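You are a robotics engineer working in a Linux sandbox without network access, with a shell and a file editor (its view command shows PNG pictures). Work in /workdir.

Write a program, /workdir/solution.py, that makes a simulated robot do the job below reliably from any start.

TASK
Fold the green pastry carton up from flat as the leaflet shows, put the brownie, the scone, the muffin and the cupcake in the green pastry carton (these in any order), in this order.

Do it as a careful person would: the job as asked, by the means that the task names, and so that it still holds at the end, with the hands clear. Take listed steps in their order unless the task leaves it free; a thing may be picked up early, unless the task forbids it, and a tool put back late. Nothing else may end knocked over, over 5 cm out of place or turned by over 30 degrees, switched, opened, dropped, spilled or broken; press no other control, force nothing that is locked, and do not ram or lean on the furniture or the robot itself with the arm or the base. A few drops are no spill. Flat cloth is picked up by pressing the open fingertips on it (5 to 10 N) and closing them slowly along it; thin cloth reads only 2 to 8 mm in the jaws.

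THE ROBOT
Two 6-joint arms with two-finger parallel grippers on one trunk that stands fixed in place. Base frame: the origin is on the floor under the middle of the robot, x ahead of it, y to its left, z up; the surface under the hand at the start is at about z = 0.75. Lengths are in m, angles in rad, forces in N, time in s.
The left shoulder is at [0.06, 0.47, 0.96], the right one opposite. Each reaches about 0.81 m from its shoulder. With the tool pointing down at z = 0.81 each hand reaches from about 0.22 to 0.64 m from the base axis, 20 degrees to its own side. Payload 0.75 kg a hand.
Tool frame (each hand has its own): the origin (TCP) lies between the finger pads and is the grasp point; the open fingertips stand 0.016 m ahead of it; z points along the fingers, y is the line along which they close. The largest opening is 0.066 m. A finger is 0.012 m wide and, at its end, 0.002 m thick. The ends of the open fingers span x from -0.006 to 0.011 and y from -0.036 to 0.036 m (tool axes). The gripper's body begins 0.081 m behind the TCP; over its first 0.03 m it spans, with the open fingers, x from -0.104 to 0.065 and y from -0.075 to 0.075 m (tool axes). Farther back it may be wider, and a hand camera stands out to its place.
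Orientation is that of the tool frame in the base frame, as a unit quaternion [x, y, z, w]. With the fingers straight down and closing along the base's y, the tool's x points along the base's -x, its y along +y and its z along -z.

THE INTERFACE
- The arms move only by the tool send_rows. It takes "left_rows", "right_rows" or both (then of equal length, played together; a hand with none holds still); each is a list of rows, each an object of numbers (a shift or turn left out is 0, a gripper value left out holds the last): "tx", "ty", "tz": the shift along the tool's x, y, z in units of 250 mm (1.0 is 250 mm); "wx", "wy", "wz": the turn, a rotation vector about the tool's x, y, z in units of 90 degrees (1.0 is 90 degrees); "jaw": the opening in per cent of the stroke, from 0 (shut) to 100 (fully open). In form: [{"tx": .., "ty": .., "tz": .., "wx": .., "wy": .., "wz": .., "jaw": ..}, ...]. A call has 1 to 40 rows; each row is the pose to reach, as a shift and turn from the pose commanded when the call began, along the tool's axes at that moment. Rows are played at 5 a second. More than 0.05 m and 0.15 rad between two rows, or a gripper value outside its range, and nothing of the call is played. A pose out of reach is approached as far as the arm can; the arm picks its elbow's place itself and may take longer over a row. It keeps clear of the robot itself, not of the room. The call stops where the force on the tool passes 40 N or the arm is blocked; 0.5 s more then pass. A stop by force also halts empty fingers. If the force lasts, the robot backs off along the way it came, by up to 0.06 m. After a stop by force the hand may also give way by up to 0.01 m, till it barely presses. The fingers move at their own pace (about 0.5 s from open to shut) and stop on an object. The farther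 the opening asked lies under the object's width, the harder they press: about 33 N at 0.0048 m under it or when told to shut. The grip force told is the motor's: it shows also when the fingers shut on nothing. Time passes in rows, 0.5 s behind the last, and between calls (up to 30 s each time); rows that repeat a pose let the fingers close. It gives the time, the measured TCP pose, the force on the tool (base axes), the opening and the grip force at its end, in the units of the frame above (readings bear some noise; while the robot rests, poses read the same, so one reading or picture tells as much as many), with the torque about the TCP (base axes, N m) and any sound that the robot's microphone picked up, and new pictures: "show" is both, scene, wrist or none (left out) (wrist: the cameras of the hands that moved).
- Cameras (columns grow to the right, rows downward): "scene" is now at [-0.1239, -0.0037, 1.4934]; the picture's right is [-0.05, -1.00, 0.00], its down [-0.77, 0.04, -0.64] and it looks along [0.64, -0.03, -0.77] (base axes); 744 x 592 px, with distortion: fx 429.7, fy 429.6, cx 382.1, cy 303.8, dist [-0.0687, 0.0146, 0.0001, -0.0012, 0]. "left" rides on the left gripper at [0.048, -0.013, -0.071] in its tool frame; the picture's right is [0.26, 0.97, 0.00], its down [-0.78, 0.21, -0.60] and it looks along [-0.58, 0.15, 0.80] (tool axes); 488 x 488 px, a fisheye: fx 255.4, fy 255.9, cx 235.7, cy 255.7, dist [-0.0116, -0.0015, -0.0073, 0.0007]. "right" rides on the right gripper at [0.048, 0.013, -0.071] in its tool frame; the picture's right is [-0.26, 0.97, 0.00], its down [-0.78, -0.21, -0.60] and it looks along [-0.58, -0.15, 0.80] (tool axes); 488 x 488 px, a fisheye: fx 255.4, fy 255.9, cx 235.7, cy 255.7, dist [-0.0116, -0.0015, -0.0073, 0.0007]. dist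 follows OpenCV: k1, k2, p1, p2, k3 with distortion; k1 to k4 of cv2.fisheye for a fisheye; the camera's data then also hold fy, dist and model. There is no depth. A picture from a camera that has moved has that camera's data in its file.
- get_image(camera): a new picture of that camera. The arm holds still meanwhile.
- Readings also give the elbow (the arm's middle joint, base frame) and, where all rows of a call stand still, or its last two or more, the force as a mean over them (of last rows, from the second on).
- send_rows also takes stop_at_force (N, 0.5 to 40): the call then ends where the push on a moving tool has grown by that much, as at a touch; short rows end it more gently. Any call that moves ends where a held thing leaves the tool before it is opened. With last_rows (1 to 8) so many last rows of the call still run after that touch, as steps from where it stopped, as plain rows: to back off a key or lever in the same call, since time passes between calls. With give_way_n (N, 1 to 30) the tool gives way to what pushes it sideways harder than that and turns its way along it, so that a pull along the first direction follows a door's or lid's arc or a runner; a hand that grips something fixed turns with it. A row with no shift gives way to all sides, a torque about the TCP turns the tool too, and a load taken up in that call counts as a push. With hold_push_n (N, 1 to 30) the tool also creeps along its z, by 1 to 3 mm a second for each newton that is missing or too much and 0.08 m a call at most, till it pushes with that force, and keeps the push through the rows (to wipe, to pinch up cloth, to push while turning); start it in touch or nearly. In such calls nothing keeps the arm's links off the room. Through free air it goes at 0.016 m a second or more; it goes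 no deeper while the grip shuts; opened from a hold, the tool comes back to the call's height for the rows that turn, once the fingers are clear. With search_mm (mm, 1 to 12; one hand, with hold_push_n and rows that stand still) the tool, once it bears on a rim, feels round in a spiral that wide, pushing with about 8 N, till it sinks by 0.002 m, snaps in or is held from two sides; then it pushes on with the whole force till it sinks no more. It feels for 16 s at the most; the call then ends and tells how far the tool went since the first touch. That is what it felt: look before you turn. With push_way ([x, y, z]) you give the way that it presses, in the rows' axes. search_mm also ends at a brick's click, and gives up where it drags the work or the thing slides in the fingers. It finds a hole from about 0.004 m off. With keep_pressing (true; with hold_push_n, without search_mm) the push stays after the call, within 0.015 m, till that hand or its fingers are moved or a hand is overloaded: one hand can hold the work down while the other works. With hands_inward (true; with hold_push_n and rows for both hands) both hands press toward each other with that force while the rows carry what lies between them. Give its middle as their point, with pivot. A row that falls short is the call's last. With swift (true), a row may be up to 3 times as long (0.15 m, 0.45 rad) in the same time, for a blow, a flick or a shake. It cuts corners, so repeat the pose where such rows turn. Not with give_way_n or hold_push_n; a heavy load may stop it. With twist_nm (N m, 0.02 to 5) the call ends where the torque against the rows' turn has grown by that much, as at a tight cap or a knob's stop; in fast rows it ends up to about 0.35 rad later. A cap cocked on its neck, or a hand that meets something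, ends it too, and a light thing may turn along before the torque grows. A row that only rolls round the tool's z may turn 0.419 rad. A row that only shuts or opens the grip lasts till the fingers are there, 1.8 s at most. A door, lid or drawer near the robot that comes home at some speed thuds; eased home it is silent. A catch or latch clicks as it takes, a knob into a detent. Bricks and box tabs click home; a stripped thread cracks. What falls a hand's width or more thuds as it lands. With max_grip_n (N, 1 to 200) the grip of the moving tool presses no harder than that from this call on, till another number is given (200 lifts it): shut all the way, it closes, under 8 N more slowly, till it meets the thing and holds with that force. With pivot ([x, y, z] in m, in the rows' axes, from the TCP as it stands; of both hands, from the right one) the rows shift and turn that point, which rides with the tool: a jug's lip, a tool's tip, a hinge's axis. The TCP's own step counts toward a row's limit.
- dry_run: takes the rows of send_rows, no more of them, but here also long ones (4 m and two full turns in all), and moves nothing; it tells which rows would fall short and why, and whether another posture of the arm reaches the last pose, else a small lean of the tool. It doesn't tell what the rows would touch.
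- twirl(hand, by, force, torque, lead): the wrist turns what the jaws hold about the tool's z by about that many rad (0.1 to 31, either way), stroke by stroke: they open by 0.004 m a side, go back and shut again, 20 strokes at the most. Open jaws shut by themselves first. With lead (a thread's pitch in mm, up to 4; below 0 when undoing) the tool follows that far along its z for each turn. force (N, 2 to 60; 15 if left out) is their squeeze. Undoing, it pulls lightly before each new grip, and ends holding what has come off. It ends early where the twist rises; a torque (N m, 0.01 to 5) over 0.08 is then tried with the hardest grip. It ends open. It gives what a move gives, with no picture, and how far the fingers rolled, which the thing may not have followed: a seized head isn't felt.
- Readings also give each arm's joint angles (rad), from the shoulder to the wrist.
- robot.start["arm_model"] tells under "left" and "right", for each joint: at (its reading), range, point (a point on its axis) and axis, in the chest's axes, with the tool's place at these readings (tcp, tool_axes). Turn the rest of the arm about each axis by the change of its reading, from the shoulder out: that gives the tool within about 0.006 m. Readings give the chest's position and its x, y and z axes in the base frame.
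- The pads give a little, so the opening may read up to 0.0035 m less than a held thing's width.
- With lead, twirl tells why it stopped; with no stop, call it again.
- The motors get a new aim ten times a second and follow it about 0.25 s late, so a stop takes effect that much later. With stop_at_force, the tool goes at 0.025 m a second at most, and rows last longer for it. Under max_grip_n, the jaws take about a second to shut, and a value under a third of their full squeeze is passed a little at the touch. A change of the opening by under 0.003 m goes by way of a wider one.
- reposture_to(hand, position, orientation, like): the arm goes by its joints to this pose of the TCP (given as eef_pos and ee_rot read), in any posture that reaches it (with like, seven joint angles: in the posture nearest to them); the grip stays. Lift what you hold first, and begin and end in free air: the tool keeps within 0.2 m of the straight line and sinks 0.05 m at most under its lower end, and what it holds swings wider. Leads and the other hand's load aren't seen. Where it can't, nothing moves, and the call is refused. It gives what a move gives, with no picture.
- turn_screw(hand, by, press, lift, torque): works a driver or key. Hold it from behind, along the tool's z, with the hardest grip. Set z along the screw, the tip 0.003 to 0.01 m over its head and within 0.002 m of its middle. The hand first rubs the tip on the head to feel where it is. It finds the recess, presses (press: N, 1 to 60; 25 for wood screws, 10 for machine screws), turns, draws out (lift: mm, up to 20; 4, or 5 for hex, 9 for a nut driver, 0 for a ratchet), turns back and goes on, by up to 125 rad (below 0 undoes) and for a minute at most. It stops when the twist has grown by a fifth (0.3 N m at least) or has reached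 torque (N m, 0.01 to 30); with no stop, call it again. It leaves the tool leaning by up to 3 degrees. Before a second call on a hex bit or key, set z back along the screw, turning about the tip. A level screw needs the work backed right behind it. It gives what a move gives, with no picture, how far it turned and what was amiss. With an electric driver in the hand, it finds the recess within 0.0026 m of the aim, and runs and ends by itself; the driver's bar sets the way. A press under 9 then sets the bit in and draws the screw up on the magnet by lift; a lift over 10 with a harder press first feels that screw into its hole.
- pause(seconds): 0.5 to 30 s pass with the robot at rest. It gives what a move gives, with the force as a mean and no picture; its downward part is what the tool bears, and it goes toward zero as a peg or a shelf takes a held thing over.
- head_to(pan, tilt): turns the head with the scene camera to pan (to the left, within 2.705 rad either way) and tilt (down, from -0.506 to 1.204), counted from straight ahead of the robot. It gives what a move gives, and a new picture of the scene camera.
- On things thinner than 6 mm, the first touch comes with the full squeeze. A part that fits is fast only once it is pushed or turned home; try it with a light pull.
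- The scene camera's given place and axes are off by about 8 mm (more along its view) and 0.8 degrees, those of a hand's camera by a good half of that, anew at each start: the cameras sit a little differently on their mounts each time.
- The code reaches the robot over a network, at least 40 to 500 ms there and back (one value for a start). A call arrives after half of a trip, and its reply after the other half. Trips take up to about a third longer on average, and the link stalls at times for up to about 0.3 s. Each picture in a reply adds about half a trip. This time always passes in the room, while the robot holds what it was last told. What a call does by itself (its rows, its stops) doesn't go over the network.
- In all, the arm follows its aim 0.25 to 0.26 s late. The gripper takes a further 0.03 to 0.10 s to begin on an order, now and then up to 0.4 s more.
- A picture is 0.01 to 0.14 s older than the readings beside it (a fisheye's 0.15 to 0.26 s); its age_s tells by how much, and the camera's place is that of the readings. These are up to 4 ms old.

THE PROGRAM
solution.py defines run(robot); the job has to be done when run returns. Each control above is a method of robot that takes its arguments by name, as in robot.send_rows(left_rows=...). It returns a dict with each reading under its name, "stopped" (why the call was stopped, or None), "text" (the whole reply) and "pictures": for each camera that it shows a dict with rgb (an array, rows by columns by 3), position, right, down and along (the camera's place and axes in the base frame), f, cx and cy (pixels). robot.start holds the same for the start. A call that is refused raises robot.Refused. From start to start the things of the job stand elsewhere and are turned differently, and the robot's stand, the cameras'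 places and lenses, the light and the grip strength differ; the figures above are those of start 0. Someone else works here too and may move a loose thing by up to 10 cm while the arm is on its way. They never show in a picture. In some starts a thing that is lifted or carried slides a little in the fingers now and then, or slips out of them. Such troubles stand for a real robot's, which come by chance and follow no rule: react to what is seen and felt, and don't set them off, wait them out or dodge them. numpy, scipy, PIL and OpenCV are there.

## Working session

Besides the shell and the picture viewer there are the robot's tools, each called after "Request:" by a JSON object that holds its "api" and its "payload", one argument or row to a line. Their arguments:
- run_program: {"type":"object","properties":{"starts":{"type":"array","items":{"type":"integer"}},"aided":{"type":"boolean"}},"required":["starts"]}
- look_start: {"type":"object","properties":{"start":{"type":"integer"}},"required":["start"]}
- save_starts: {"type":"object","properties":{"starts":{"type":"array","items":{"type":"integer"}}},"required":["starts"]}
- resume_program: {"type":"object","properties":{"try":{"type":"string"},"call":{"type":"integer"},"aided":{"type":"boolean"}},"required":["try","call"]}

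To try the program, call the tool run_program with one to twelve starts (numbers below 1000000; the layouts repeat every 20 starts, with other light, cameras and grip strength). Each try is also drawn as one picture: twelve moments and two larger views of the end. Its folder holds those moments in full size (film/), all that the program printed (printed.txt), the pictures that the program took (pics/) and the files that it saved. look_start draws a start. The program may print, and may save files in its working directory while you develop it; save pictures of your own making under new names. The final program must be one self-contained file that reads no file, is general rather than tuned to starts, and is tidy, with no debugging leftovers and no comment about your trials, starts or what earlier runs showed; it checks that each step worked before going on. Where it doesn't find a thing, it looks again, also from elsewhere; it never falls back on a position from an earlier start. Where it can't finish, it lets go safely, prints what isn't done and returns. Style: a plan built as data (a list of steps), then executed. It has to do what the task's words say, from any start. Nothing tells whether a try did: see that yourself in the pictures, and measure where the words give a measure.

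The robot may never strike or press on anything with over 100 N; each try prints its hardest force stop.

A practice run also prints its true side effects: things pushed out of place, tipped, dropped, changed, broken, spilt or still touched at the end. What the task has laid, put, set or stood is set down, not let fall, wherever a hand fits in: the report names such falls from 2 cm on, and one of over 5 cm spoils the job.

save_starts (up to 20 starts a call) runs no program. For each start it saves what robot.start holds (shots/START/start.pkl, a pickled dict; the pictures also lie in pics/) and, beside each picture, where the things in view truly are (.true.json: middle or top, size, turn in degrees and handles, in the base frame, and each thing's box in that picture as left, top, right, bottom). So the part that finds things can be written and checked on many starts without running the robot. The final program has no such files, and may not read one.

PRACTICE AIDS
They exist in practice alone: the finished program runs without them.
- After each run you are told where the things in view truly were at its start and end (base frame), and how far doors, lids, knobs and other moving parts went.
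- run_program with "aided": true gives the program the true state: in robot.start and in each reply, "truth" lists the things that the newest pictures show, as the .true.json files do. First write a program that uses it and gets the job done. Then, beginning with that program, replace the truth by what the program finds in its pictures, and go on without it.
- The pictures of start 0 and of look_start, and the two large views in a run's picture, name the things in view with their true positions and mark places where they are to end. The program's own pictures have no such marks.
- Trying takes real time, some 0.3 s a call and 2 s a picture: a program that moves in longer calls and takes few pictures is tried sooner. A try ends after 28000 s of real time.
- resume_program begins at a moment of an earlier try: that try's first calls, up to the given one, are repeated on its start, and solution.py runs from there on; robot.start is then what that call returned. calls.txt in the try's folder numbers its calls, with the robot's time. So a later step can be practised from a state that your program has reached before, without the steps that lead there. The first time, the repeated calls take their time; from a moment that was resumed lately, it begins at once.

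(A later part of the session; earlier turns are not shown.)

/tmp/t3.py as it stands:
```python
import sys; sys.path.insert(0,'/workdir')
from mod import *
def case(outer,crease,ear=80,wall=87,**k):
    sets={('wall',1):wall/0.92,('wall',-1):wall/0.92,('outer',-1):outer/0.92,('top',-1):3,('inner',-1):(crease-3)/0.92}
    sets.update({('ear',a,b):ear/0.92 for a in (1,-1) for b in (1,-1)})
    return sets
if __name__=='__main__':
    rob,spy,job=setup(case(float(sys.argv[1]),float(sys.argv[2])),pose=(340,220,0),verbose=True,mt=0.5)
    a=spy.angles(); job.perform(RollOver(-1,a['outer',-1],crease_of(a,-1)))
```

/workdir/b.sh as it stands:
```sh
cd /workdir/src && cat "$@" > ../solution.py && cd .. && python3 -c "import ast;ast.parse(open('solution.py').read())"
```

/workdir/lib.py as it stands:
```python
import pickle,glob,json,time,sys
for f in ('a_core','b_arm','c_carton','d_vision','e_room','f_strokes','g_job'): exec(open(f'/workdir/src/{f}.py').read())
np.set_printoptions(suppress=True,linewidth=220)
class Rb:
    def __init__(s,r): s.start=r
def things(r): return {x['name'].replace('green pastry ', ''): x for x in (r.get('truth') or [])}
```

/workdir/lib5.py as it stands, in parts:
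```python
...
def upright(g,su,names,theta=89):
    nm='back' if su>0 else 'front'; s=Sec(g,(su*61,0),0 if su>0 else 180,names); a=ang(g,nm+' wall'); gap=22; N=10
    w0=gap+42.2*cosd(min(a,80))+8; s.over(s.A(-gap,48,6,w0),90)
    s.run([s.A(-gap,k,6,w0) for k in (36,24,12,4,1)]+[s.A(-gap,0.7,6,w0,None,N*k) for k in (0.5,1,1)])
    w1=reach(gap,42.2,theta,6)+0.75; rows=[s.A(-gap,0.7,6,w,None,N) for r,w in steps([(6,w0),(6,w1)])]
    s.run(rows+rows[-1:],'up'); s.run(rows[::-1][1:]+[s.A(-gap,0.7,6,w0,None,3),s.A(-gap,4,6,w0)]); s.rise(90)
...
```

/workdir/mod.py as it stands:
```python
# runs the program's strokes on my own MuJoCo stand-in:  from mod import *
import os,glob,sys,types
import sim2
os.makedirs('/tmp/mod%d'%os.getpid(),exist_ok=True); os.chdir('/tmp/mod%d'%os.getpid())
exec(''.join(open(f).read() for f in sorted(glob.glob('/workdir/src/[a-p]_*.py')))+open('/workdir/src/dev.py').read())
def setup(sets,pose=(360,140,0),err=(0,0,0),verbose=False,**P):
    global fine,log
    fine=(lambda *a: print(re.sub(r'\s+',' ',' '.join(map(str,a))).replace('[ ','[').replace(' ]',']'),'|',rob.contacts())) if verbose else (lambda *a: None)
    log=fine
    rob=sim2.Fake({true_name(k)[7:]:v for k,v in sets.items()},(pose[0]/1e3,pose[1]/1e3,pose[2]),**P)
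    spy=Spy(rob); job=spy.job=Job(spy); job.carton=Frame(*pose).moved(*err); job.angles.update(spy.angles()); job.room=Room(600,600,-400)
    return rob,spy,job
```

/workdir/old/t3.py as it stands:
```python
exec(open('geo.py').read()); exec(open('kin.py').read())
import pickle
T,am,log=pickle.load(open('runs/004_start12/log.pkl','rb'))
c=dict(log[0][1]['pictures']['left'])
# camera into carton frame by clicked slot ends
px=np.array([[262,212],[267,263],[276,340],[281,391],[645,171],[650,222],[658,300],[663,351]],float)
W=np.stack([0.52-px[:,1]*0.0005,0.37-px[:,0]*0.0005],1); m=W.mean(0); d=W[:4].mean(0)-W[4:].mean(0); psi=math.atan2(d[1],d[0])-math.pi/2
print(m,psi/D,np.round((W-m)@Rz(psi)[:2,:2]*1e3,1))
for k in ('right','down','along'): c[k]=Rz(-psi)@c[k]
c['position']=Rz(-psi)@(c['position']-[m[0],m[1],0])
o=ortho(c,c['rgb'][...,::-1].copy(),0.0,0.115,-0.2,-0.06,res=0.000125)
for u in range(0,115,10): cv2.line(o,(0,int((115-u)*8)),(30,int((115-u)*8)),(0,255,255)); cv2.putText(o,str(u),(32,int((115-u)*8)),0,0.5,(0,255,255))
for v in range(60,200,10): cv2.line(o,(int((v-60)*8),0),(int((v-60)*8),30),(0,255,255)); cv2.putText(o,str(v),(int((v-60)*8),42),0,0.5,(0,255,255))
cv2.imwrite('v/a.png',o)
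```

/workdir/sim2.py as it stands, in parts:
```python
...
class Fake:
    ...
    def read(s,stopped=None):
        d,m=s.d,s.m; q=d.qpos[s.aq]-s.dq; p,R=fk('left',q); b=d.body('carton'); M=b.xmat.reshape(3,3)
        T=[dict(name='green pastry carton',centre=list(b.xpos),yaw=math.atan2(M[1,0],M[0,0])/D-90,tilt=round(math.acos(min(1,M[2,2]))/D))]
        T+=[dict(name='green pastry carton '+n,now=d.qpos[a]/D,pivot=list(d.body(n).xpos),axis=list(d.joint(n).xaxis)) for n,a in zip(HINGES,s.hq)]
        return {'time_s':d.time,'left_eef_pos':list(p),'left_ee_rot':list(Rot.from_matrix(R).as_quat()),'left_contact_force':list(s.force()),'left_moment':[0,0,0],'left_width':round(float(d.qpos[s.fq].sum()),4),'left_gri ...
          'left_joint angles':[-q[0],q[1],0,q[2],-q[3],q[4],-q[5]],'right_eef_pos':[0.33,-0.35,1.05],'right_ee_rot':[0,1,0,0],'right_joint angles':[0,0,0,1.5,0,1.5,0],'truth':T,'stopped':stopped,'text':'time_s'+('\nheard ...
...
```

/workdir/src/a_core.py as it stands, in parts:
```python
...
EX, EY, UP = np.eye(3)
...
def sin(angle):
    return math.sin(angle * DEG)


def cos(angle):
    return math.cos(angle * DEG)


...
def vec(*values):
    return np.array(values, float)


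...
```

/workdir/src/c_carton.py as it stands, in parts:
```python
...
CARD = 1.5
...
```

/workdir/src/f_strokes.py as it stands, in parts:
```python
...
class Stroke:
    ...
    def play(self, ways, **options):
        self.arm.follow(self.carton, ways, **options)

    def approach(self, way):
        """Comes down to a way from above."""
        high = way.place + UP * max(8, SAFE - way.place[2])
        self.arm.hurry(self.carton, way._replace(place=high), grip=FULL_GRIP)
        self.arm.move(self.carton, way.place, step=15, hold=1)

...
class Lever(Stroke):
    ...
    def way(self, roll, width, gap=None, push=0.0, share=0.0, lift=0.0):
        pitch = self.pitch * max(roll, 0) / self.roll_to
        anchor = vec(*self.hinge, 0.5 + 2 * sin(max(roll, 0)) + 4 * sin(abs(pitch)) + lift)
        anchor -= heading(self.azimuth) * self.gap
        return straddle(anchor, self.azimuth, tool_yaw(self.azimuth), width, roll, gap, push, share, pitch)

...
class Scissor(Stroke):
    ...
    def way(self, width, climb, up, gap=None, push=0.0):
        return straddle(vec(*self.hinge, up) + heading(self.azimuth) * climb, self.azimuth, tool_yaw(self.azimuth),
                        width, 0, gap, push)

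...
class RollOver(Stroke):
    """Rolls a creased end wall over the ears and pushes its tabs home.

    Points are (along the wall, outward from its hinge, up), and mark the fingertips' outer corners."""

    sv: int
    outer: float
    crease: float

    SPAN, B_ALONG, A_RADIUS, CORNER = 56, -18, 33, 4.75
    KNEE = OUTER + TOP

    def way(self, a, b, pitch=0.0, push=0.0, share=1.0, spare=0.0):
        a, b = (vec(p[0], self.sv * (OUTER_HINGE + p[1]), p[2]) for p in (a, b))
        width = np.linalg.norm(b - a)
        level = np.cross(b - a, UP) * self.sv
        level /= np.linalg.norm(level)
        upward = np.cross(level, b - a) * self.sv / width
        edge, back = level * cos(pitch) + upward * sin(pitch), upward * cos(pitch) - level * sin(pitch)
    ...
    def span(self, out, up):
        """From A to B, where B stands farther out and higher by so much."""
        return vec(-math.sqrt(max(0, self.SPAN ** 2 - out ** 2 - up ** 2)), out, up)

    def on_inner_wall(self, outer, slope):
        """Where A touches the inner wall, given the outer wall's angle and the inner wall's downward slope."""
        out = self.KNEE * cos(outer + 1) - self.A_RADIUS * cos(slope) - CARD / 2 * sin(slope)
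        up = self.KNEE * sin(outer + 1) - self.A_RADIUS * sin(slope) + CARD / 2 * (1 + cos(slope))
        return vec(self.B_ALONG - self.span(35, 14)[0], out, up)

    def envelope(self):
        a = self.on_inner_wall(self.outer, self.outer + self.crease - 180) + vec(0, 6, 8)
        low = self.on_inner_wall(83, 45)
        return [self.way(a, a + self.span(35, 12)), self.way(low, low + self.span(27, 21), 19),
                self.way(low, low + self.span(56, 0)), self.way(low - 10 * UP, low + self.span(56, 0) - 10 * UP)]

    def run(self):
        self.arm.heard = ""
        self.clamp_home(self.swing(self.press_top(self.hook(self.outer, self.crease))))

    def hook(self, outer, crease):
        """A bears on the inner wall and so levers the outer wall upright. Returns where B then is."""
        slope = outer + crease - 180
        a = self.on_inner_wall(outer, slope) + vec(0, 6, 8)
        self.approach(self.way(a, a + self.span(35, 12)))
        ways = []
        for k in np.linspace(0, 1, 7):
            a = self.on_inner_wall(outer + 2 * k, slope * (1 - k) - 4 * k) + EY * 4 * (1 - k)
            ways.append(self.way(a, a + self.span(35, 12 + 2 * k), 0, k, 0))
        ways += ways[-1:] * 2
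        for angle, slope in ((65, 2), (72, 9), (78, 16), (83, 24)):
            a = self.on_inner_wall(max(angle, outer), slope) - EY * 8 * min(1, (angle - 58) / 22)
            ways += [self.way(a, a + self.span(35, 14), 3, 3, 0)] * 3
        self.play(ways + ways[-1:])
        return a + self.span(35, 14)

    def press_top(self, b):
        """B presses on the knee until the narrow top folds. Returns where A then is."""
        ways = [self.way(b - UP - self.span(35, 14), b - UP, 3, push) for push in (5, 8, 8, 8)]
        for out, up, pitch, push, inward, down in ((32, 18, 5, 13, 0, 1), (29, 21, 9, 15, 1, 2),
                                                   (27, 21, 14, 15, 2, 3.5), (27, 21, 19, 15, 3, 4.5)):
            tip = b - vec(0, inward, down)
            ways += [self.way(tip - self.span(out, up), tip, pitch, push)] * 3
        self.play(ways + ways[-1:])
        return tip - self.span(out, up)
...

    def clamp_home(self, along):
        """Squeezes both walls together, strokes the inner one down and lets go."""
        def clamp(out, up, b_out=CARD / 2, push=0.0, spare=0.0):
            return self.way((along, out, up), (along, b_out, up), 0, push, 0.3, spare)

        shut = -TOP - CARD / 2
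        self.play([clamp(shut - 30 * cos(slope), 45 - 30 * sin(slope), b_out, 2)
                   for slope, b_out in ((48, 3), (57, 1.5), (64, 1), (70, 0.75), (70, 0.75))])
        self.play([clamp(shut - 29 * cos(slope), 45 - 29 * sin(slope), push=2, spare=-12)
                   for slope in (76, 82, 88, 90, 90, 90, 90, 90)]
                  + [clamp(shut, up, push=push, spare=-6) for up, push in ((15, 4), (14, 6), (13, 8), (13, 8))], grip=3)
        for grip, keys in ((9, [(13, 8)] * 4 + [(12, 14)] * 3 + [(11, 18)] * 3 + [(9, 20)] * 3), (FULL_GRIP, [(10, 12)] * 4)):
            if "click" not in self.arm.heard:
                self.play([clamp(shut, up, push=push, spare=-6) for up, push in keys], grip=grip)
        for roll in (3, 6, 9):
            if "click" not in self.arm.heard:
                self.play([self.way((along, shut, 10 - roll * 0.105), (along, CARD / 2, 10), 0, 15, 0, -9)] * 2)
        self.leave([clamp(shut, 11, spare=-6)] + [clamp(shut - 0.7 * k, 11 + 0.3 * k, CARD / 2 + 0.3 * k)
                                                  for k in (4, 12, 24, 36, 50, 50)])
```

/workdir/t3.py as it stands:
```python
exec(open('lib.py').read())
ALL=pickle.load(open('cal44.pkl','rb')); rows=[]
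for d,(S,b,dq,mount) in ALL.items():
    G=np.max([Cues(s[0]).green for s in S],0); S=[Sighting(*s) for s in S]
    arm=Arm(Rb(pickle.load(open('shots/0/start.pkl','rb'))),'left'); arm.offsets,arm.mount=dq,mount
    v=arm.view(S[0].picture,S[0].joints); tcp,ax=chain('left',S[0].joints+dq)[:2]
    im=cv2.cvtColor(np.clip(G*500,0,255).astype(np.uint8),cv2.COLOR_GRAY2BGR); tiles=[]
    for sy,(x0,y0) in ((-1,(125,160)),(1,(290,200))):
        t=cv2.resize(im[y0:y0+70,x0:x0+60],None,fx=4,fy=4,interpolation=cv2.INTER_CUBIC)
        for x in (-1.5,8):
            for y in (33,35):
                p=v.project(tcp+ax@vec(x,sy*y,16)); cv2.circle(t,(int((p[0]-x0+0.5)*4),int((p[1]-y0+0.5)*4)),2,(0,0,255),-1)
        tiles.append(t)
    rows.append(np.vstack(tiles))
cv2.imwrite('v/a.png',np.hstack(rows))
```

```bash
cd /workdir; cp src/f_strokes.py old/f_strokes_047.py; python3 - <<'E'
s=open('/workdir/src/f_strokes.py').read()
a=s.index("    def on_inner_wall(self"); b=s.index("    def clamp_home")
s=s[:a]+'''    def on_inner_wall(self, outer, slope):
        """Where A touches the inner wall, given the outer wall's angle and the inner wall's downward slope."""
        out = self.KNEE * cos(outer + 1) - self.A_RADIUS * cos(slope) - CARD / 2 * sin(slope)
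        up = self.KNEE * sin(outer + 1) - self.A_RADIUS * sin(slope) + CARD / 2 * (1 + cos(slope))
        return vec(self.B_ALONG - self.span(self.OUT, 18)[0], out, up)

    def envelope(self):
        a = self.on_inner_wall(self.outer, self.outer + self.crease - 180) + vec(0, 6, 8)
        low = self.on_inner_wall(85, 45)
        return [self.way(a, a + self.span(self.OUT, 12)), self.way(low, low + self.span(self.OUT, 28)),
                self.way(low, low + self.span(56, 0)), self.way(low - 10 * UP, low + self.span(56, 0) - 10 * UP)]

    def run(self):
        self.arm.heard = ""
        self.clamp_home(self.swing(self.press_top(self.hook(self.outer, self.crease))))

    def hook(self, outer, crease):
        """A bears on the inner wall and so levers the outer wall upright. Returns where A then is."""
        first = outer + crease - 180
        a = self.on_inner_wall(outer, first) + vec(0, 6, 8)
        self.approach(self.way(a, a + self.span(self.OUT, 12)))
        ways = []
        for slope in np.linspace(first, self.SLOPE, 15):
            angle = np.interp(slope, (first, -5, self.SLOPE), (outer, max(outer + 6, self.LEAD), 87))
            a = self.on_inner_wall(angle, slope) + EY * np.interp(slope, (first, -20, 10), (4, 0, -self.DRAG))
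            ways.append(self.way(a, a + self.span(self.OUT, max(12, 52 - a[2])), 0, 1, 0))
        self.play(ways + ways[-1:] * 2)
        return a

    def press_top(self, a):
        """B comes down across the knee and presses until the narrow top folds. Returns where A then is."""
        ways = []
        for out, up, push, rows in self.PRESS:
            b = vec(self.B_ALONG, out, up)
            a = b - self.span(out - a[1] + self.FOLLOW * (push > 9), up - a[2] + self.SINK * (push > 9))
            ways += [self.way(a, b, self.PITCH * (push > 9), push)] * rows
        self.play(ways[:4])
        self.play(ways[4:])
        return a

    def swing(self, a):
        """While A keeps the inner wall down, B lifts off and swings round behind the outer wall."""
        out, up = self.PRESS[-1][0] - a[1], self.PRESS[-1][1] - a[2]
        ways = [self.way(a, a + self.span(out, up + lift), 0, push) for lift, push in ((2, 8), (5, 3), (9, 0), (9, 0))]
        for out, up in np.linspace((out, up + 9), (47, 24), 4)[1:].tolist() + [(50, 18), (53, 12), (55.3, 6), (56, 0), (56, 0)]:
            ways.append(self.way(a, a + self.span(out, up)))
        self.play(ways + [self.way(a, a + EY * width, 0, 1, 0.3) for width in (50, 44, 38, 38)])
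        return a[0]

'''+s[b:]
s=s.replace("""    SPAN, B_ALONG, A_RADIUS, CORNER = 56, -18, 33, 4.75
""","""    SPAN, B_ALONG, A_RADIUS, CORNER = 56, -18, 27, 4.75
    OUT, SLOPE, LEAD, DRAG, FOLLOW, SINK, PITCH = 30, 35, 74, 3, 1, 1.5, 0
    PRESS = ((6, 48.5, 3, 2), (6, 47, 7, 2), (4, 46.5, 9, 2), (2, 46, 14, 2), (0, 44, 16, 2), (-1, 42.5, 16, 3))
""")
open('/workdir/src/f_strokes.py','w').write(s)
E
for o in "62 60" "56 70"; do python3 /tmp/t3.py $o | sed -E 's/ L e.* R e/ e/; s/ t[0-9]+ / /' | sed -n '4,12p' | cut -c1-190; echo; done
```

```text
 #3 n17 [-20.2 -104.4 53.8] [22.8 -74.4 34.3] w55.9 g0 F-0,0,2 W 87/87 e90/90 o91/20/103 c0,0,0 | rfrontear|router=0.6 fin1|rinner=1.8
 #4 n4 [-20.5 -104.4 47.1] [24.6 -74.4 32.7] w56.1 g1 F-0,0,8 W 87/87 e88/88 o80/33/95 c0,-0,-0 | rbackear|rinner=0.3 rfrontear|rinner=0.4 fin1|rinner=1.3 fin-1|rinner=6.3
 #5 n9 [-20.7 -99. 45.6] [27. -73. 31.] w56.3 g2 F-0,-0,16 W 87/87 e88/88 o82/61/68 c-0,0,-0 | rbackear|rinner=1.2 rfrontear|rinner=1.2 fin-1|rwalltop=4.7 fin1|rinner=0.5 fin-1|rinner=11.5
 #6 n22 [24.2 -111.9 27.2] [24.2 -73.9 27.3] w38.0 g0 F0,-0,0 W 87/87 e87/87 o66/28/61 c0,5,0 | 
 #7 n5 [24.1 -114.3 18.4] [24.1 -80.8 18.] w33.5 g21 F0,-2,3 W 87/87 e85/85 o45/37/73 c1,16,0 | fin-1|rwalltop=24.2 fin1|rinner=20.5
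 #8 n12 [24.8 -99.7 8.9] [24.9 -90.5 9.] w9.2 g3 F-0,1,3 W 83/86 e87/87 o74/11/33 c1,9,-0 | rbackear|router=2.1 fin1|rbackear=2.9 fin-1|router=1.0 fin-1|rwalltop=1.3 fin1|rinner=0.6
 #9 n13 [22.2 -100.3 1.4] [22.2 -97.4 1.4] w2.9 g9 F2,-5,10 W 91/86 e89/88 o84/7/26 c-1,1,-0 | carton|fin1=21.7 rbackear|router=1.6 fin1|rbackear=2.5 fin-1|router=12.0 fin-1|rwalltop=1.3 fin
 #10 n4 [20.5 -97.3 1.5] [20.5 -95.2 1.6] w2.1 g21 F0,0,-0 W 90/86 e89/88 o83/6/25 c-2,4,-0 | carton|fin1=3.7 rbackear|router=13.8 fin1|rbackear=23.1 fin-1|router=19.4 fin-1|rwalltop=2.0 fin
 #11 n2 [20.4 -96.4 1.6] [20.4 -94.1 1.5] w2.3 g21 F-0,-1,3 W 89/86 e89/89 o86/6/25 c-2,5,-0 | carton|fin1=9.9 rbackear|router=8.0 fin1|rbackear=13.0 fin-1|router=20.3 fin-1|rwalltop=1.5

 #3 n17 [-20.3 -103.8 53.2] [22.7 -73.9 33.7] w55.9 g0 F-0,0,2 W 87/86 e90/90 o91/15/110 c0,1,0 | fin1|rinner=1.5
 #4 n4 [-20.1 -103.2 47.4] [24.9 -73. 33.] w56.1 g1 F-0,0,8 W 87/87 e88/88 o81/17/109 c-0,1,-0 | rbackear|rinner=0.9 rfrontear|rinner=0.8 fin1|rinner=1.5 fin-1|rinner=6.7
 #5 n9 [-20.2 -100.8 47.] [27.3 -74.3 32.1] w56.4 g2 F-0,-0,17 W 87/87 e88/88 o82/29/101 c-0,1,-0 | rbackear|rinner=1.1 rfrontear|rinner=1.2 fin1|rinner=1.2 fin-1|rinner=16.0
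 #6 n22 [24.3 -111.9 27.3] [24.2 -73.9 27.3] w38.0 g0 F0,-0,-0 W 87/87 e86/86 o60/10/71 c1,10,4 | 
 #7 n5 [24.9 -101.5 16.4] [24.8 -81.7 16.5] w19.8 g2 F-0,0,2 W 86/87 e86/86 o61/8/60 c8,19,0 | rbackear|router=1.4 fin1|rbackear=1.5 fin-1|rwalltop=1.6 fin1|rinner=0.5
 #8 n12 [25.9 -99.4 9.1] [25.9 -89.3 9.3] w10.1 g3 F0,1,3 W 84/86 e86/87 o73/4/42 c10,11,-0 | rbackear|router=2.3 fin1|rbackear=2.6 fin-1|rwalltop=2.5 fin1|rinner=0.6
 #9 n13 [22. -101.9 1.5] [22. -99. 1.5] w2.9 g9 F2,-4,17 W 91/86 e89/89 o84/-0/34 c6,-0,-0 | carton|fin1=29.5 rbackear|router=1.8 fin1|rbackear=2.4 fin-1|router=12.2 fin-1|rwalltop=1.2 fin1|
 #10 n4 [20.1 -97.7 1.5] [20.1 -95.8 1.6] w1.9 g21 F-0,-0,0 W 90/86 e89/88 o84/-1/32 c5,3,-0 | rbackear|router=18.1 fin1|rbackear=23.2 fin-1|router=22.9 fin-1|rwalltop=2.6 fin1|rinner=1.0
 #11 n2 [19.9 -97.1 1.7] [20. -94.9 1.6] w2.2 g21 F-0,2,0 W 90/87 e89/89 o86/-0/33 c5,4,-0 | carton|fin1=5.3 rbackear|router=5.5 fin1|rbackear=7.7 fin-1|router=0.4 fin-1|rwalltop=3.5 fin1|ri
```

```bash
cd /workdir; ls; wc -l src/*.py; cat build.sh; cat res.sh; cat src/f_strokes.py
```

```text
b.sh
build.sh
cal44.pkl
ed.py
f.sh
fake.py
fit12.pkl
g.sh
geo.py
kin.py
l.sh
lib.py
lib1.py
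lib2.py
lib3.py
lib4.py
lib5.py
lib6.py
lib6_latch.py
log.txt
mod.py
mont.py
old
pics
res.sh
runs
s.sh
shots
sim.py
sim2.py
solution.py
src
start0
t1.py
t2.py
t3.py
t4.py
t5.py
v
vis0.py
  181 src/a_core.py
  186 src/b_arm.py
   61 src/c_carton.py
  159 src/d_vision.py
  108 src/dev.py
   89 src/e_room.py
  436 src/f_strokes.py
  282 src/g_job.py
   17 src/x1.py
    9 src/x2.py
    1 src/x3.py
    5 src/xr.py
 1534 total
cd /workdir/src; sh ../b.sh $(ls [a-p]_*.py) dev.py "$@"
# res.sh 047_start0 35 "python body using job"  -> solution.py that goes on from look_0035.pkl
python3 - "$@" <<'P'
import sys,pickle,base64,glob
run,call,body=sys.argv[1],int(sys.argv[2]),sys.argv[3]
s=pickle.load(open(glob.glob('/workdir/runs/%s/*_%04d.pkl'%(run,call))[0],'rb'))
for k in ('picture','before'): s.pop(k,None)
open('/workdir/src/xr.py','w').write("STATE=%r\n%s\n"%(base64.b64encode(pickle.dumps(s)).decode(),body))
P
sh /workdir/build.sh xr.py

# ---------------------------------------------------------- folding strokes
# One finger (A) stands on the card and holds it down while the other (B) moves the flap.

FULL_GRIP, SAFE = 200, 88


def tool_yaw(azimuth):
    """Turn of the tool, out of the two that close along an azimuth, that suits the left wrist."""
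    return wrap(azimuth - 90 + 50, 180) - 50


def straddle(anchor, azimuth, yaw, width, roll, gap=None, push=0.0, share=0.0, pitch=0.0):
    """Finger A at the anchor, B a width away along the azimuth and raised by the roll.

    The push bears on A, or by share on a point toward B. The pitch leans the hand about the line between them."""
    tilt = turn(np.cross(heading(azimuth), UP), roll) @ turn(heading(azimuth), pitch)
    span = tilt @ heading(azimuth) * width
    return Way(anchor + span / 2, tilt @ turn(UP, yaw) @ DOWN, width if gap is None else gap, push,
               anchor + span * share)


def small_steps(keys, sizes):
    """Rows along a polyline of keys, none longer than the given sizes in the first columns."""
    keys = np.array(keys, float)
    lengths = (np.abs(np.diff(keys[:, :len(sizes)], axis=0)) / sizes).max(1)
    along = np.concatenate([[0], np.cumsum(np.maximum(lengths, 1e-3))])
    stops = np.linspace(0, along[-1], max(1, int(along[-1])) + 1)[1:]
    return np.stack([np.interp(stops, along, column) for column in keys.T], 1)


def jaws_later(ways):
    """The jaws are quicker than the arm, so they are told each opening one row later."""
    return [way._replace(gap=before.gap) for way, before in zip(ways[1:] + ways[-1:], ways)]


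def touch_width(gap, length, angle, roll):
    """Opening at which B touches a flap that stands at an angle, with A a gap behind its hinge."""
    x, z = gap + length * cos(angle), length * sin(angle)
    width = x * cos(roll) + z * sin(roll) - 0.105 * max(z * cos(roll) - x * sin(roll), 0)
    if angle > 84 + roll:
        width = max(width, (gap * sin(angle) + CARD / 2) / sin(angle - roll))
    return width


class Stroke:
    """A run of moves of one hand in the carton's frame. Its envelope is the ways that need the most room."""

    def perform(self, arm, carton):
        """Returns whether the stroke ran to its end."""
        self.arm, self.carton = arm, carton
        try:
            self.run()
        except Halt:
            self.let_go()
            return False
        return True

    def play(self, ways, **options):
        self.arm.follow(self.carton, ways, **options)

    def approach(self, way):
        """Comes down to a way from above."""
        high = way.place + UP * max(8, SAFE - way.place[2])
        self.arm.hurry(self.carton, way._replace(place=high), grip=FULL_GRIP)
        self.arm.move(self.carton, way.place, step=15, hold=1)

    def leave(self, ways):
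        """Plays the last ways and then rises straight up."""
        last = ways[-1]
        heights = np.linspace(last.place[2], SAFE, 2 + int(max(0, SAFE - last.place[2]) / 18))[1:]
        rise = [Way(vec(*last.place[:2], z), last.axes, last.gap) for z in heights if z > last.place[2]]
        self.play(ways + rise, grip=FULL_GRIP)

    def let_go(self):
        """After a stop: opens away from the lower finger, then rises."""
        (finger, across), width = self.arm.lower_finger(self.carton), self.arm.width
        axes = self.arm.pose(self.carton)[1]
        for steps in (((1, 5), (2, 12), (3, 20), (5, 28)), ((10, 28), (22, 28)), ((45, 28), (68, 28), (SAFE, 28))):
            gaps = [(lift, min(STROKE, width + wider)) for lift, wider in steps]
            try:
                self.play([Way(finger + across * gap / 2 + UP * lift, axes, gap) for lift, gap in gaps], grip=FULL_GRIP)
            except Halt:
                continue


@dataclass
class Lever(Stroke):
    """Raises a flap: pinches its edge against the anchor, rolls the hand, then closes to overfold it."""

    hinge: tuple
    azimuth: float
    gap: float
    length: float
    angle: float
    roll_to: float
    fold_to: float = None
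    end_roll: float = None
    push: float = 16
    grip: float = 6
    spare: float = 4
    hover: float = 48
    chunk: float = 14
    pitch: float = 0

    def way(self, roll, width, gap=None, push=0.0, share=0.0, lift=0.0):
        pitch = self.pitch * max(roll, 0) / self.roll_to
        anchor = vec(*self.hinge, 0.5 + 2 * sin(max(roll, 0)) + 4 * sin(abs(pitch)) + lift)
        anchor -= heading(self.azimuth) * self.gap
        return straddle(anchor, self.azimuth, tool_yaw(self.azimuth), width, roll, gap, push, share, pitch)

    def width_at(self, angle, roll):
        return touch_width(self.gap, self.length, angle, roll)

    def opening(self):
        return min(STROKE - 0.5, self.gap + max(0, self.length * cos(self.angle)) + self.spare + 5 * (self.angle > 80))

    def envelope(self):
        width = 35 if self.fold_to else self.width_at(self.roll_to + 8, self.roll_to)
        return [self.way(0, self.opening()), self.way(0, self.opening(), lift=SAFE),
                self.way(0.75 * self.roll_to, width + 8), self.way(self.roll_to, width)]

    def ease(self):
        self.push = max(11, self.push - 0.7 * max(0, np.linalg.norm(self.arm.force) - 26))

    def run(self):
        angle, width = self.angle, self.opening()
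        roll, share = (-1.5, 0.5) if angle < 3 else (3, 0)
        self.approach(self.way(roll, width, lift=self.hover))
        landing = [self.way(roll, width, lift=z) for z in np.linspace(self.hover, 0.5, 2 + int(self.hover / 9))[1:]]
        landing += [self.way(roll, width, None, self.push * k, share) for k in (0.3, 0.7, 1, 1)]
        slides, jaw = True, width
        if angle < 40:
            roll, angle, jaw, slides = self.ratchet(landing, angle, roll)
            width = self.arm.width
        else:
            self.play(landing)
            self.arm.touches(self.carton, 1.3)
        keys = [(roll, width, 0.7 * self.push)]
        if self.fold_to and slides:
            keys, angle = self.overfold(roll, width, jaw, angle), self.fold_to
        self.release(keys, angle)

    def ratchet(self, landing, angle, roll):
        """Pinches the flap's edge and rolls. Returns roll, flap angle, opening asked, and whether B can slide on."""
        flat = angle < 3
        depth = 1 if flat else self.length * sin(angle - roll) - self.gap * sin(roll)

        def angle_at(r):
            return r + math.asin(np.clip((depth + self.gap * sin(r)) / self.length, -1, 1)) / DEG

        width = self.width_at(angle, roll) - 1.5
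        jaw = width - 5.5
        ways = [self.way(roll, width + 2, jaw, self.push, 0.5 * flat)] * 4
        if flat:
            ways += [self.way(roll, width + 1, jaw, self.push, share) for share in (0.33, 0.17)]
            ways += [self.way(roll + (7 - roll) * (k / 3) ** 1.5, width, jaw, self.push) for k in range(4)]
            roll = 7
        self.play(landing + ways, grip=self.grip)
        self.arm.touches(self.carton, 1.3)
        held = not flat or self.arm.width > jaw + 2
        while held and roll < self.roll_to and not (self.fold_to and angle_at(roll) - roll > 52):
            self.ease()
            rolls = np.linspace(roll, min(self.roll_to, roll + self.chunk), 4)
            widths = np.array([self.width_at(angle_at(r), r) for r in rolls])
            widths += self.arm.width - widths[0]
            if widths[-1] - 5 < jaw:
                jaw = min(jaw - 3.5, widths[-1] - 6)
            try:
                self.play([self.way(r, w, jaw, self.push + r / 10) for r, w in zip(rolls[1:], widths[1:])],
                          grip=float(np.interp(rolls.mean(), (8, 22), (self.grip - 2, 1))))
            except Halt as halt:
                if "left the tool" not in str(halt):
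                    raise
                self.play([self.way(rolls[-1], widths[-1], jaw, self.push)] * 2)
            roll, held = rolls[-1], self.arm.width > self.arm.jaw * STROKE / 100 + 1.5
        angle = angle_at(roll)
        slides = angle - roll > (47 if held else 30)
        if slides:
            angle = max(angle, min(a for a in range(20, 120) if self.width_at(a, roll) < self.arm.width or a == 119))
        return roll, angle, jaw, slides

    def overfold(self, roll, width, jaw, angle):
        """Closes B onto the flap's back. Returns the keys of the way back."""
        keys, first_roll = [(roll, width, 0, 0)], roll
        long_arm = self.gap > self.length
        for a in np.linspace(angle, self.fold_to, 25)[1:]:
            roll = min(first_roll + (a - angle) * 0.9, self.roll_to, max(first_roll, a - 42))
            if self.end_roll:
                roll = min(roll, np.interp(a, (90, 130), (self.roll_to, self.end_roll)))
            if long_arm:
                roll = min(roll, atan2(30 * sin(a) + CARD, self.gap + 30 * cos(a)))
            width = min(width, self.width_at(a, roll))
            keys.append((roll, width, np.interp(a, (145, 160), (0, 5)) * long_arm, 0.6 * max(0, -cos(a))))
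        rows = small_steps(keys, (5, 3.4))
        before = self.way(*keys[0][:2], jaw)
        for part in np.array_split(rows, max(2, len(rows) // 4)):
            self.ease()
            ways = [self.way(r, w, min(jaw, w - 1), self.push - less, share) for r, w, less, share in part]
            self.play(jaws_later([before] + ways), grip=FULL_GRIP)
            before = ways[-1]
        width = self.arm.width
        return [(roll, width, 7)] + [
            (r, w, 6) for r, w, _, _ in keys[::-1] if w > width + 2 and r >= min(roll, 20)]

    def release(self, keys, angle):
        need = self.gap + self.length * max(0, cos(0.48 * (angle - 12))) + 5
        roll = max(4, min(keys[-1][0], 15, math.acos(min(1, need / STROKE)) / DEG))
        width = min(STROKE, max(need / cos(roll), keys[-1][1] + 4))
        middle = [key for key in keys[1:] if key[1] < width - 8] or [(keys[0][0], min(width, keys[0][1] + 10), 8)]
        rows = [keys[0], *small_steps(keys[:1] + middle + [(roll, width, 7)], (6, 4.5))]
        ways = jaws_later([self.way(r, w, None, push) for r, w, push in rows])
        self.leave(ways + [self.way(roll, width, None, 3), self.way(roll, width, lift=3)])


@dataclass
class Scissor(Stroke):
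    """Shuts the jaws on a half-raised flap while the hand rises: A climbs its face until it is clamped upright."""

    hinge: tuple
    azimuth: float
    length: float
    angle: float
    hover: float = 48

    PUSH, PART = 8, 3

    def way(self, width, climb, up, gap=None, push=0.0):
        return straddle(vec(*self.hinge, up) + heading(self.azimuth) * climb, self.azimuth, tool_yaw(self.azimuth),
                        width, 0, gap, push)

    def opening(self):
        return self.length * cos(self.angle) + 9

    def envelope(self):
        return [self.way(self.opening(), -3, up) for up in (1, SAFE)] + [self.way(36, -6, 24)]

    def run(self):
        width, depth = self.opening(), self.length * sin(self.angle) - 0.5
        self.approach(self.way(width, -2, self.hover))
        self.play([self.way(width, -2, z) for z in np.linspace(self.hover, 1.5, 2 + int(self.hover / 9))[1:]]
                  + [self.way(width, -2, 1, push=5)] * 3)
        self.arm.touches(self.carton, 1.4)
        ways = [self.way(width, -2, 1, push=5)]
        for width in np.arange(self.length * cos(self.angle), 1, -3.4):
            share = self.length / math.hypot(width, depth) - 1
            ways += [self.way(width, width * share, depth * share + 1, push=5 - 3 * (width < 2 * depth))] * (1 + (share > 0.8))
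        top = self.length - depth
        ways += [self.way(1.5, -0.75, top + lift, 0, push) for lift, push in ((3, 0), (3, 0), (1, 4), (0, 8), (0, 8), (0, 3))]
        ways = jaws_later(ways)
        for first in range(0, len(ways), self.PART):
            self.play(ways[first:first + self.PART])
        self.leave([self.way(gap, -gap / 6, top) for gap in (12, 24, 36, 36)])


class EarSweep(Stroke):
    """Swings B round the anchor, from outside an ear to well past its folded place."""

    # (inward from the long wall, outward from the ear's hinge)
    ANCHOR = (12, -37)
    PATH = ((-37, 3), (-24, 14), (-11, 21), (2, 22), (14, 18), (22, 8), (25, -4), (22, -14), (18, -20), (15, -23))
    ROLL, PUSH = 10, 16

    def __init__(self, su, sv):
        self.anchor, *path = [vec(su * (WALL_HINGE - n), sv * (EAR_HINGE + out), 0.5)
                              for n, out in (self.ANCHOR, *self.PATH)]
        spans = np.array(path) - self.anchor
        azimuths = np.unwrap(np.arctan2(spans[:, 1], spans[:, 0])) / DEG
        self.keys = list(zip(azimuths, np.linalg.norm(spans, axis=1) / cos(self.ROLL)))
        middle = (azimuths[0] + azimuths[-1]) / 2
        self.twist = tool_yaw(middle) - middle

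    def way(self, azimuth, width, push=0.0, lift=0.0):
        return straddle(self.anchor + UP * lift, azimuth, azimuth + self.twist, width, self.ROLL, None, push)

    def envelope(self):
        return [self.way(*key) for key in self.keys] + [self.way(*self.keys[0], lift=SAFE)]

    def run(self):
        first = self.keys[0]
        self.approach(self.way(*first, lift=50))
        sweep = [self.way(*key, self.PUSH) for key in small_steps(self.keys, (6, 3.4))]
        self.play([self.way(*first, lift=z) for z in (39, 27, 15, 5, 0.5)]
                  + [self.way(*first, self.PUSH * k) for k in (0.5, 1, 1)] + sweep[:len(sweep) // 2])
        self.play(sweep[len(sweep) // 2:] + sweep[-1:], grip=8)
        back = [self.way(*key, 9) for key in small_steps(self.keys[:3:-1], (8, 5))]
        self.leave(back + [self.way(*self.keys[4], 3), self.way(*self.keys[4], lift=2.5)])


@dataclass
class Drag(Stroke):
    """Slides the flat blank with both fingertips pressed on its floor."""

    target: Frame

    def way(self, place, push=0.0):
        return straddle(place - 30 * EY, 90, 0, 60, 0, None, push, 0.5)

    def envelope(self):
        return [self.way(UP)]

    def run(self):
        shift = self.carton.from_base(self.target.origin) * 1.25
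        shift *= min(1, 80 / (np.linalg.norm(shift) + 1))
        start = vec(np.clip(275 - self.carton.x, -shift[0] / 8, 38), 0, 1)
        end = start + shift
        self.approach(self.way(start + 8 * UP))
        slide = [self.way(start + shift * k, 12) for k in np.linspace(0, 1, 2 + int(np.linalg.norm(shift) / 7))]
        self.leave([self.way(start + 3 * UP), self.way(start, 6)] + slide
                   + [slide[-1], self.way(end, 6), self.way(end + 3 * UP)])


@dataclass
class Carry(Stroke):
    """Clamps a long wall, which also stands it upright, and slides the carton to a target frame."""

    target: Frame
    su: int
    angle: float

    def envelope(self):
        lean = max(0, WALL * cos(self.angle))
        return [Way(vec(self.su * (WALL_HINGE + lean / 2), 0, z), turn(UP, -90) @ DOWN, 24 + lean) for z in (24, SAFE)]

    def run(self):
        aside, axes, wide = self.envelope()[0][:3]
        clamp = vec(self.su * WALL_HINGE, 0, 24)
        self.approach(Way(aside + 28 * UP, axes, wide))
        ways = [Way(aside + UP * z, axes, wide) for z in (18, 8, 0)]
        ways += [Way(aside + (clamp - aside) * k, axes, wide * (1 - k)) for k in (0.3, 0.6, 1, 1, 1)]
        shift, yaw = self.carton.from_base(self.target.origin), wrap(self.target.yaw - self.carton.yaw)
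        for k in np.linspace(0, 1, 2 + int(max(np.linalg.norm(shift) / 12, abs(yaw) / 4))):
            ways.append(Way(turn(UP, yaw * k) @ clamp + shift * k + 0.5 * UP, turn(UP, yaw * k) @ axes, 0))
        self.play(ways + ways[-1:], grip=FULL_GRIP)
        self.leave([ways[-1]._replace(gap=gap) for gap in (12, 26, 26)])


@dataclass
class RollOver(Stroke):
    """Rolls a creased end wall over the ears and pushes its tabs home.

    Points are (along the wall, outward from its hinge, up), and mark the fingertips' outer corners."""

    sv: int
    outer: float
    crease: float

    SPAN, B_ALONG, A_RADIUS, CORNER = 56, -18, 27, 4.75
    OUT, SLOPE, LEAD, DRAG, FOLLOW, SINK, PITCH = 30, 35, 74, 3, 1, 1.5, 0
    PRESS = ((6, 48.5, 3, 2), (6, 47, 7, 2), (4, 46.5, 9, 2), (2, 46, 14, 2), (0, 44, 16, 2), (-1, 42.5, 16, 3))
    KNEE = OUTER + TOP

    def way(self, a, b, pitch=0.0, push=0.0, share=1.0, spare=0.0):
        a, b = (vec(p[0], self.sv * (OUTER_HINGE + p[1]), p[2]) for p in (a, b))
        width = np.linalg.norm(b - a)
        level = np.cross(b - a, UP) * self.sv
        level /= np.linalg.norm(level)
        upward = np.cross(level, b - a) * self.sv / width
        edge, back = level * cos(pitch) + upward * sin(pitch), upward * cos(pitch) - level * sin(pitch)
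        inset = edge * self.CORNER
        return Way((a + b) / 2 - inset, np.array([-edge, np.cross(back, edge), -back]).T, max(0, width + spare), push,
                   a + (b - a) * share - inset)

    def span(self, out, up):
        """From A to B, where B stands farther out and higher by so much."""
        return vec(-math.sqrt(max(0, self.SPAN ** 2 - out ** 2 - up ** 2)), out, up)

    def on_inner_wall(self, outer, slope):
        """Where A touches the inner wall, given the outer wall's angle and the inner wall's downward slope."""
        out = self.KNEE * cos(outer + 1) - self.A_RADIUS * cos(slope) - CARD / 2 * sin(slope)
        up = self.KNEE * sin(outer + 1) - self.A_RADIUS * sin(slope) + CARD / 2 * (1 + cos(slope))
        return vec(self.B_ALONG - self.span(self.OUT, 18)[0], out, up)

    def envelope(self):
        a = self.on_inner_wall(self.outer, self.outer + self.crease - 180) + vec(0, 6, 8)
        low = self.on_inner_wall(85, 45)
        return [self.way(a, a + self.span(self.OUT, 12)), self.way(low, low + self.span(self.OUT, 28)),
                self.way(low, low + self.span(56, 0)), self.way(low - 10 * UP, low + self.span(56, 0) - 10 * UP)]

    def run(self):
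        self.arm.heard = ""
        self.clamp_home(self.swing(self.press_top(self.hook(self.outer, self.crease))))

    def hook(self, outer, crease):
        """A bears on the inner wall and so levers the outer wall upright. Returns where A then is."""
        first = outer + crease - 180
        a = self.on_inner_wall(outer, first) + vec(0, 6, 8)
        self.approach(self.way(a, a + self.span(self.OUT, 12)))
        ways = []
        for slope in np.linspace(first, self.SLOPE, 15):
            angle = np.interp(slope, (first, -5, self.SLOPE), (outer, max(outer + 6, self.LEAD), 87))
            a = self.on_inner_wall(angle, slope) + EY * np.interp(slope, (first, -20, 10), (4, 0, -self.DRAG))
            ways.append(self.way(a, a + self.span(self.OUT, max(12, 52 - a[2])), 0, 1, 0))
        self.play(ways + ways[-1:] * 2)
        return a

    def press_top(self, a):
        """B comes down across the knee and presses until the narrow top folds. Returns where A then is."""
        ways = []
        for out, up, push, rows in self.PRESS:
            b = vec(self.B_ALONG, out, up)
            a = b - self.span(out - a[1] + self.FOLLOW * (push > 9), up - a[2] + self.SINK * (push > 9))
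            ways += [self.way(a, b, self.PITCH * (push > 9), push)] * rows
        self.play(ways[:4])
        self.play(ways[4:])
        return a

    def swing(self, a):
        """While A keeps the inner wall down, B lifts off and swings round behind the outer wall."""
        out, up = self.PRESS[-1][0] - a[1], self.PRESS[-1][1] - a[2]
        ways = [self.way(a, a + self.span(out, up + lift), 0, push) for lift, push in ((2, 8), (5, 3), (9, 0), (9, 0))]
        for out, up in np.linspace((out, up + 9), (47, 24), 4)[1:].tolist() + [(50, 18), (53, 12), (55.3, 6), (56, 0), (56, 0)]:
            ways.append(self.way(a, a + self.span(out, up)))
        self.play(ways + [self.way(a, a + EY * width, 0, 1, 0.3) for width in (50, 44, 38, 38)])
        return a[0]

    def clamp_home(self, along):
        """Squeezes both walls together, strokes the inner one down and lets go."""
        def clamp(out, up, b_out=CARD / 2, push=0.0, spare=0.0):
            return self.way((along, out, up), (along, b_out, up), 0, push, 0.3, spare)

        shut = -TOP - CARD / 2
        self.play([clamp(shut - 30 * cos(slope), 45 - 30 * sin(slope), b_out, 2)
                   for slope, b_out in ((48, 3), (57, 1.5), (64, 1), (70, 0.75), (70, 0.75))])
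        self.play([clamp(shut - 29 * cos(slope), 45 - 29 * sin(slope), push=2, spare=-12)
                   for slope in (76, 82, 88, 90, 90, 90, 90, 90)]
                  + [clamp(shut, up, push=push, spare=-6) for up, push in ((15, 4), (14, 6), (13, 8), (13, 8))], grip=3)
        for grip, keys in ((9, [(13, 8)] * 4 + [(12, 14)] * 3 + [(11, 18)] * 3 + [(9, 20)] * 3), (FULL_GRIP, [(10, 12)] * 4)):
            if "click" not in self.arm.heard:
                self.play([clamp(shut, up, push=push, spare=-6) for up, push in keys], grip=grip)
        for roll in (3, 6, 9):
            if "click" not in self.arm.heard:
                self.play([self.way((along, shut, 10 - roll * 0.105), (along, CARD / 2, 10), 0, 15, 0, -9)] * 2)
        self.leave([clamp(shut, 11, spare=-6)] + [clamp(shut - 0.7 * k, 11 + 0.3 * k, CARD / 2 + 0.3 * k)
                                                  for k in (4, 12, 24, 36, 50, 50)])
```

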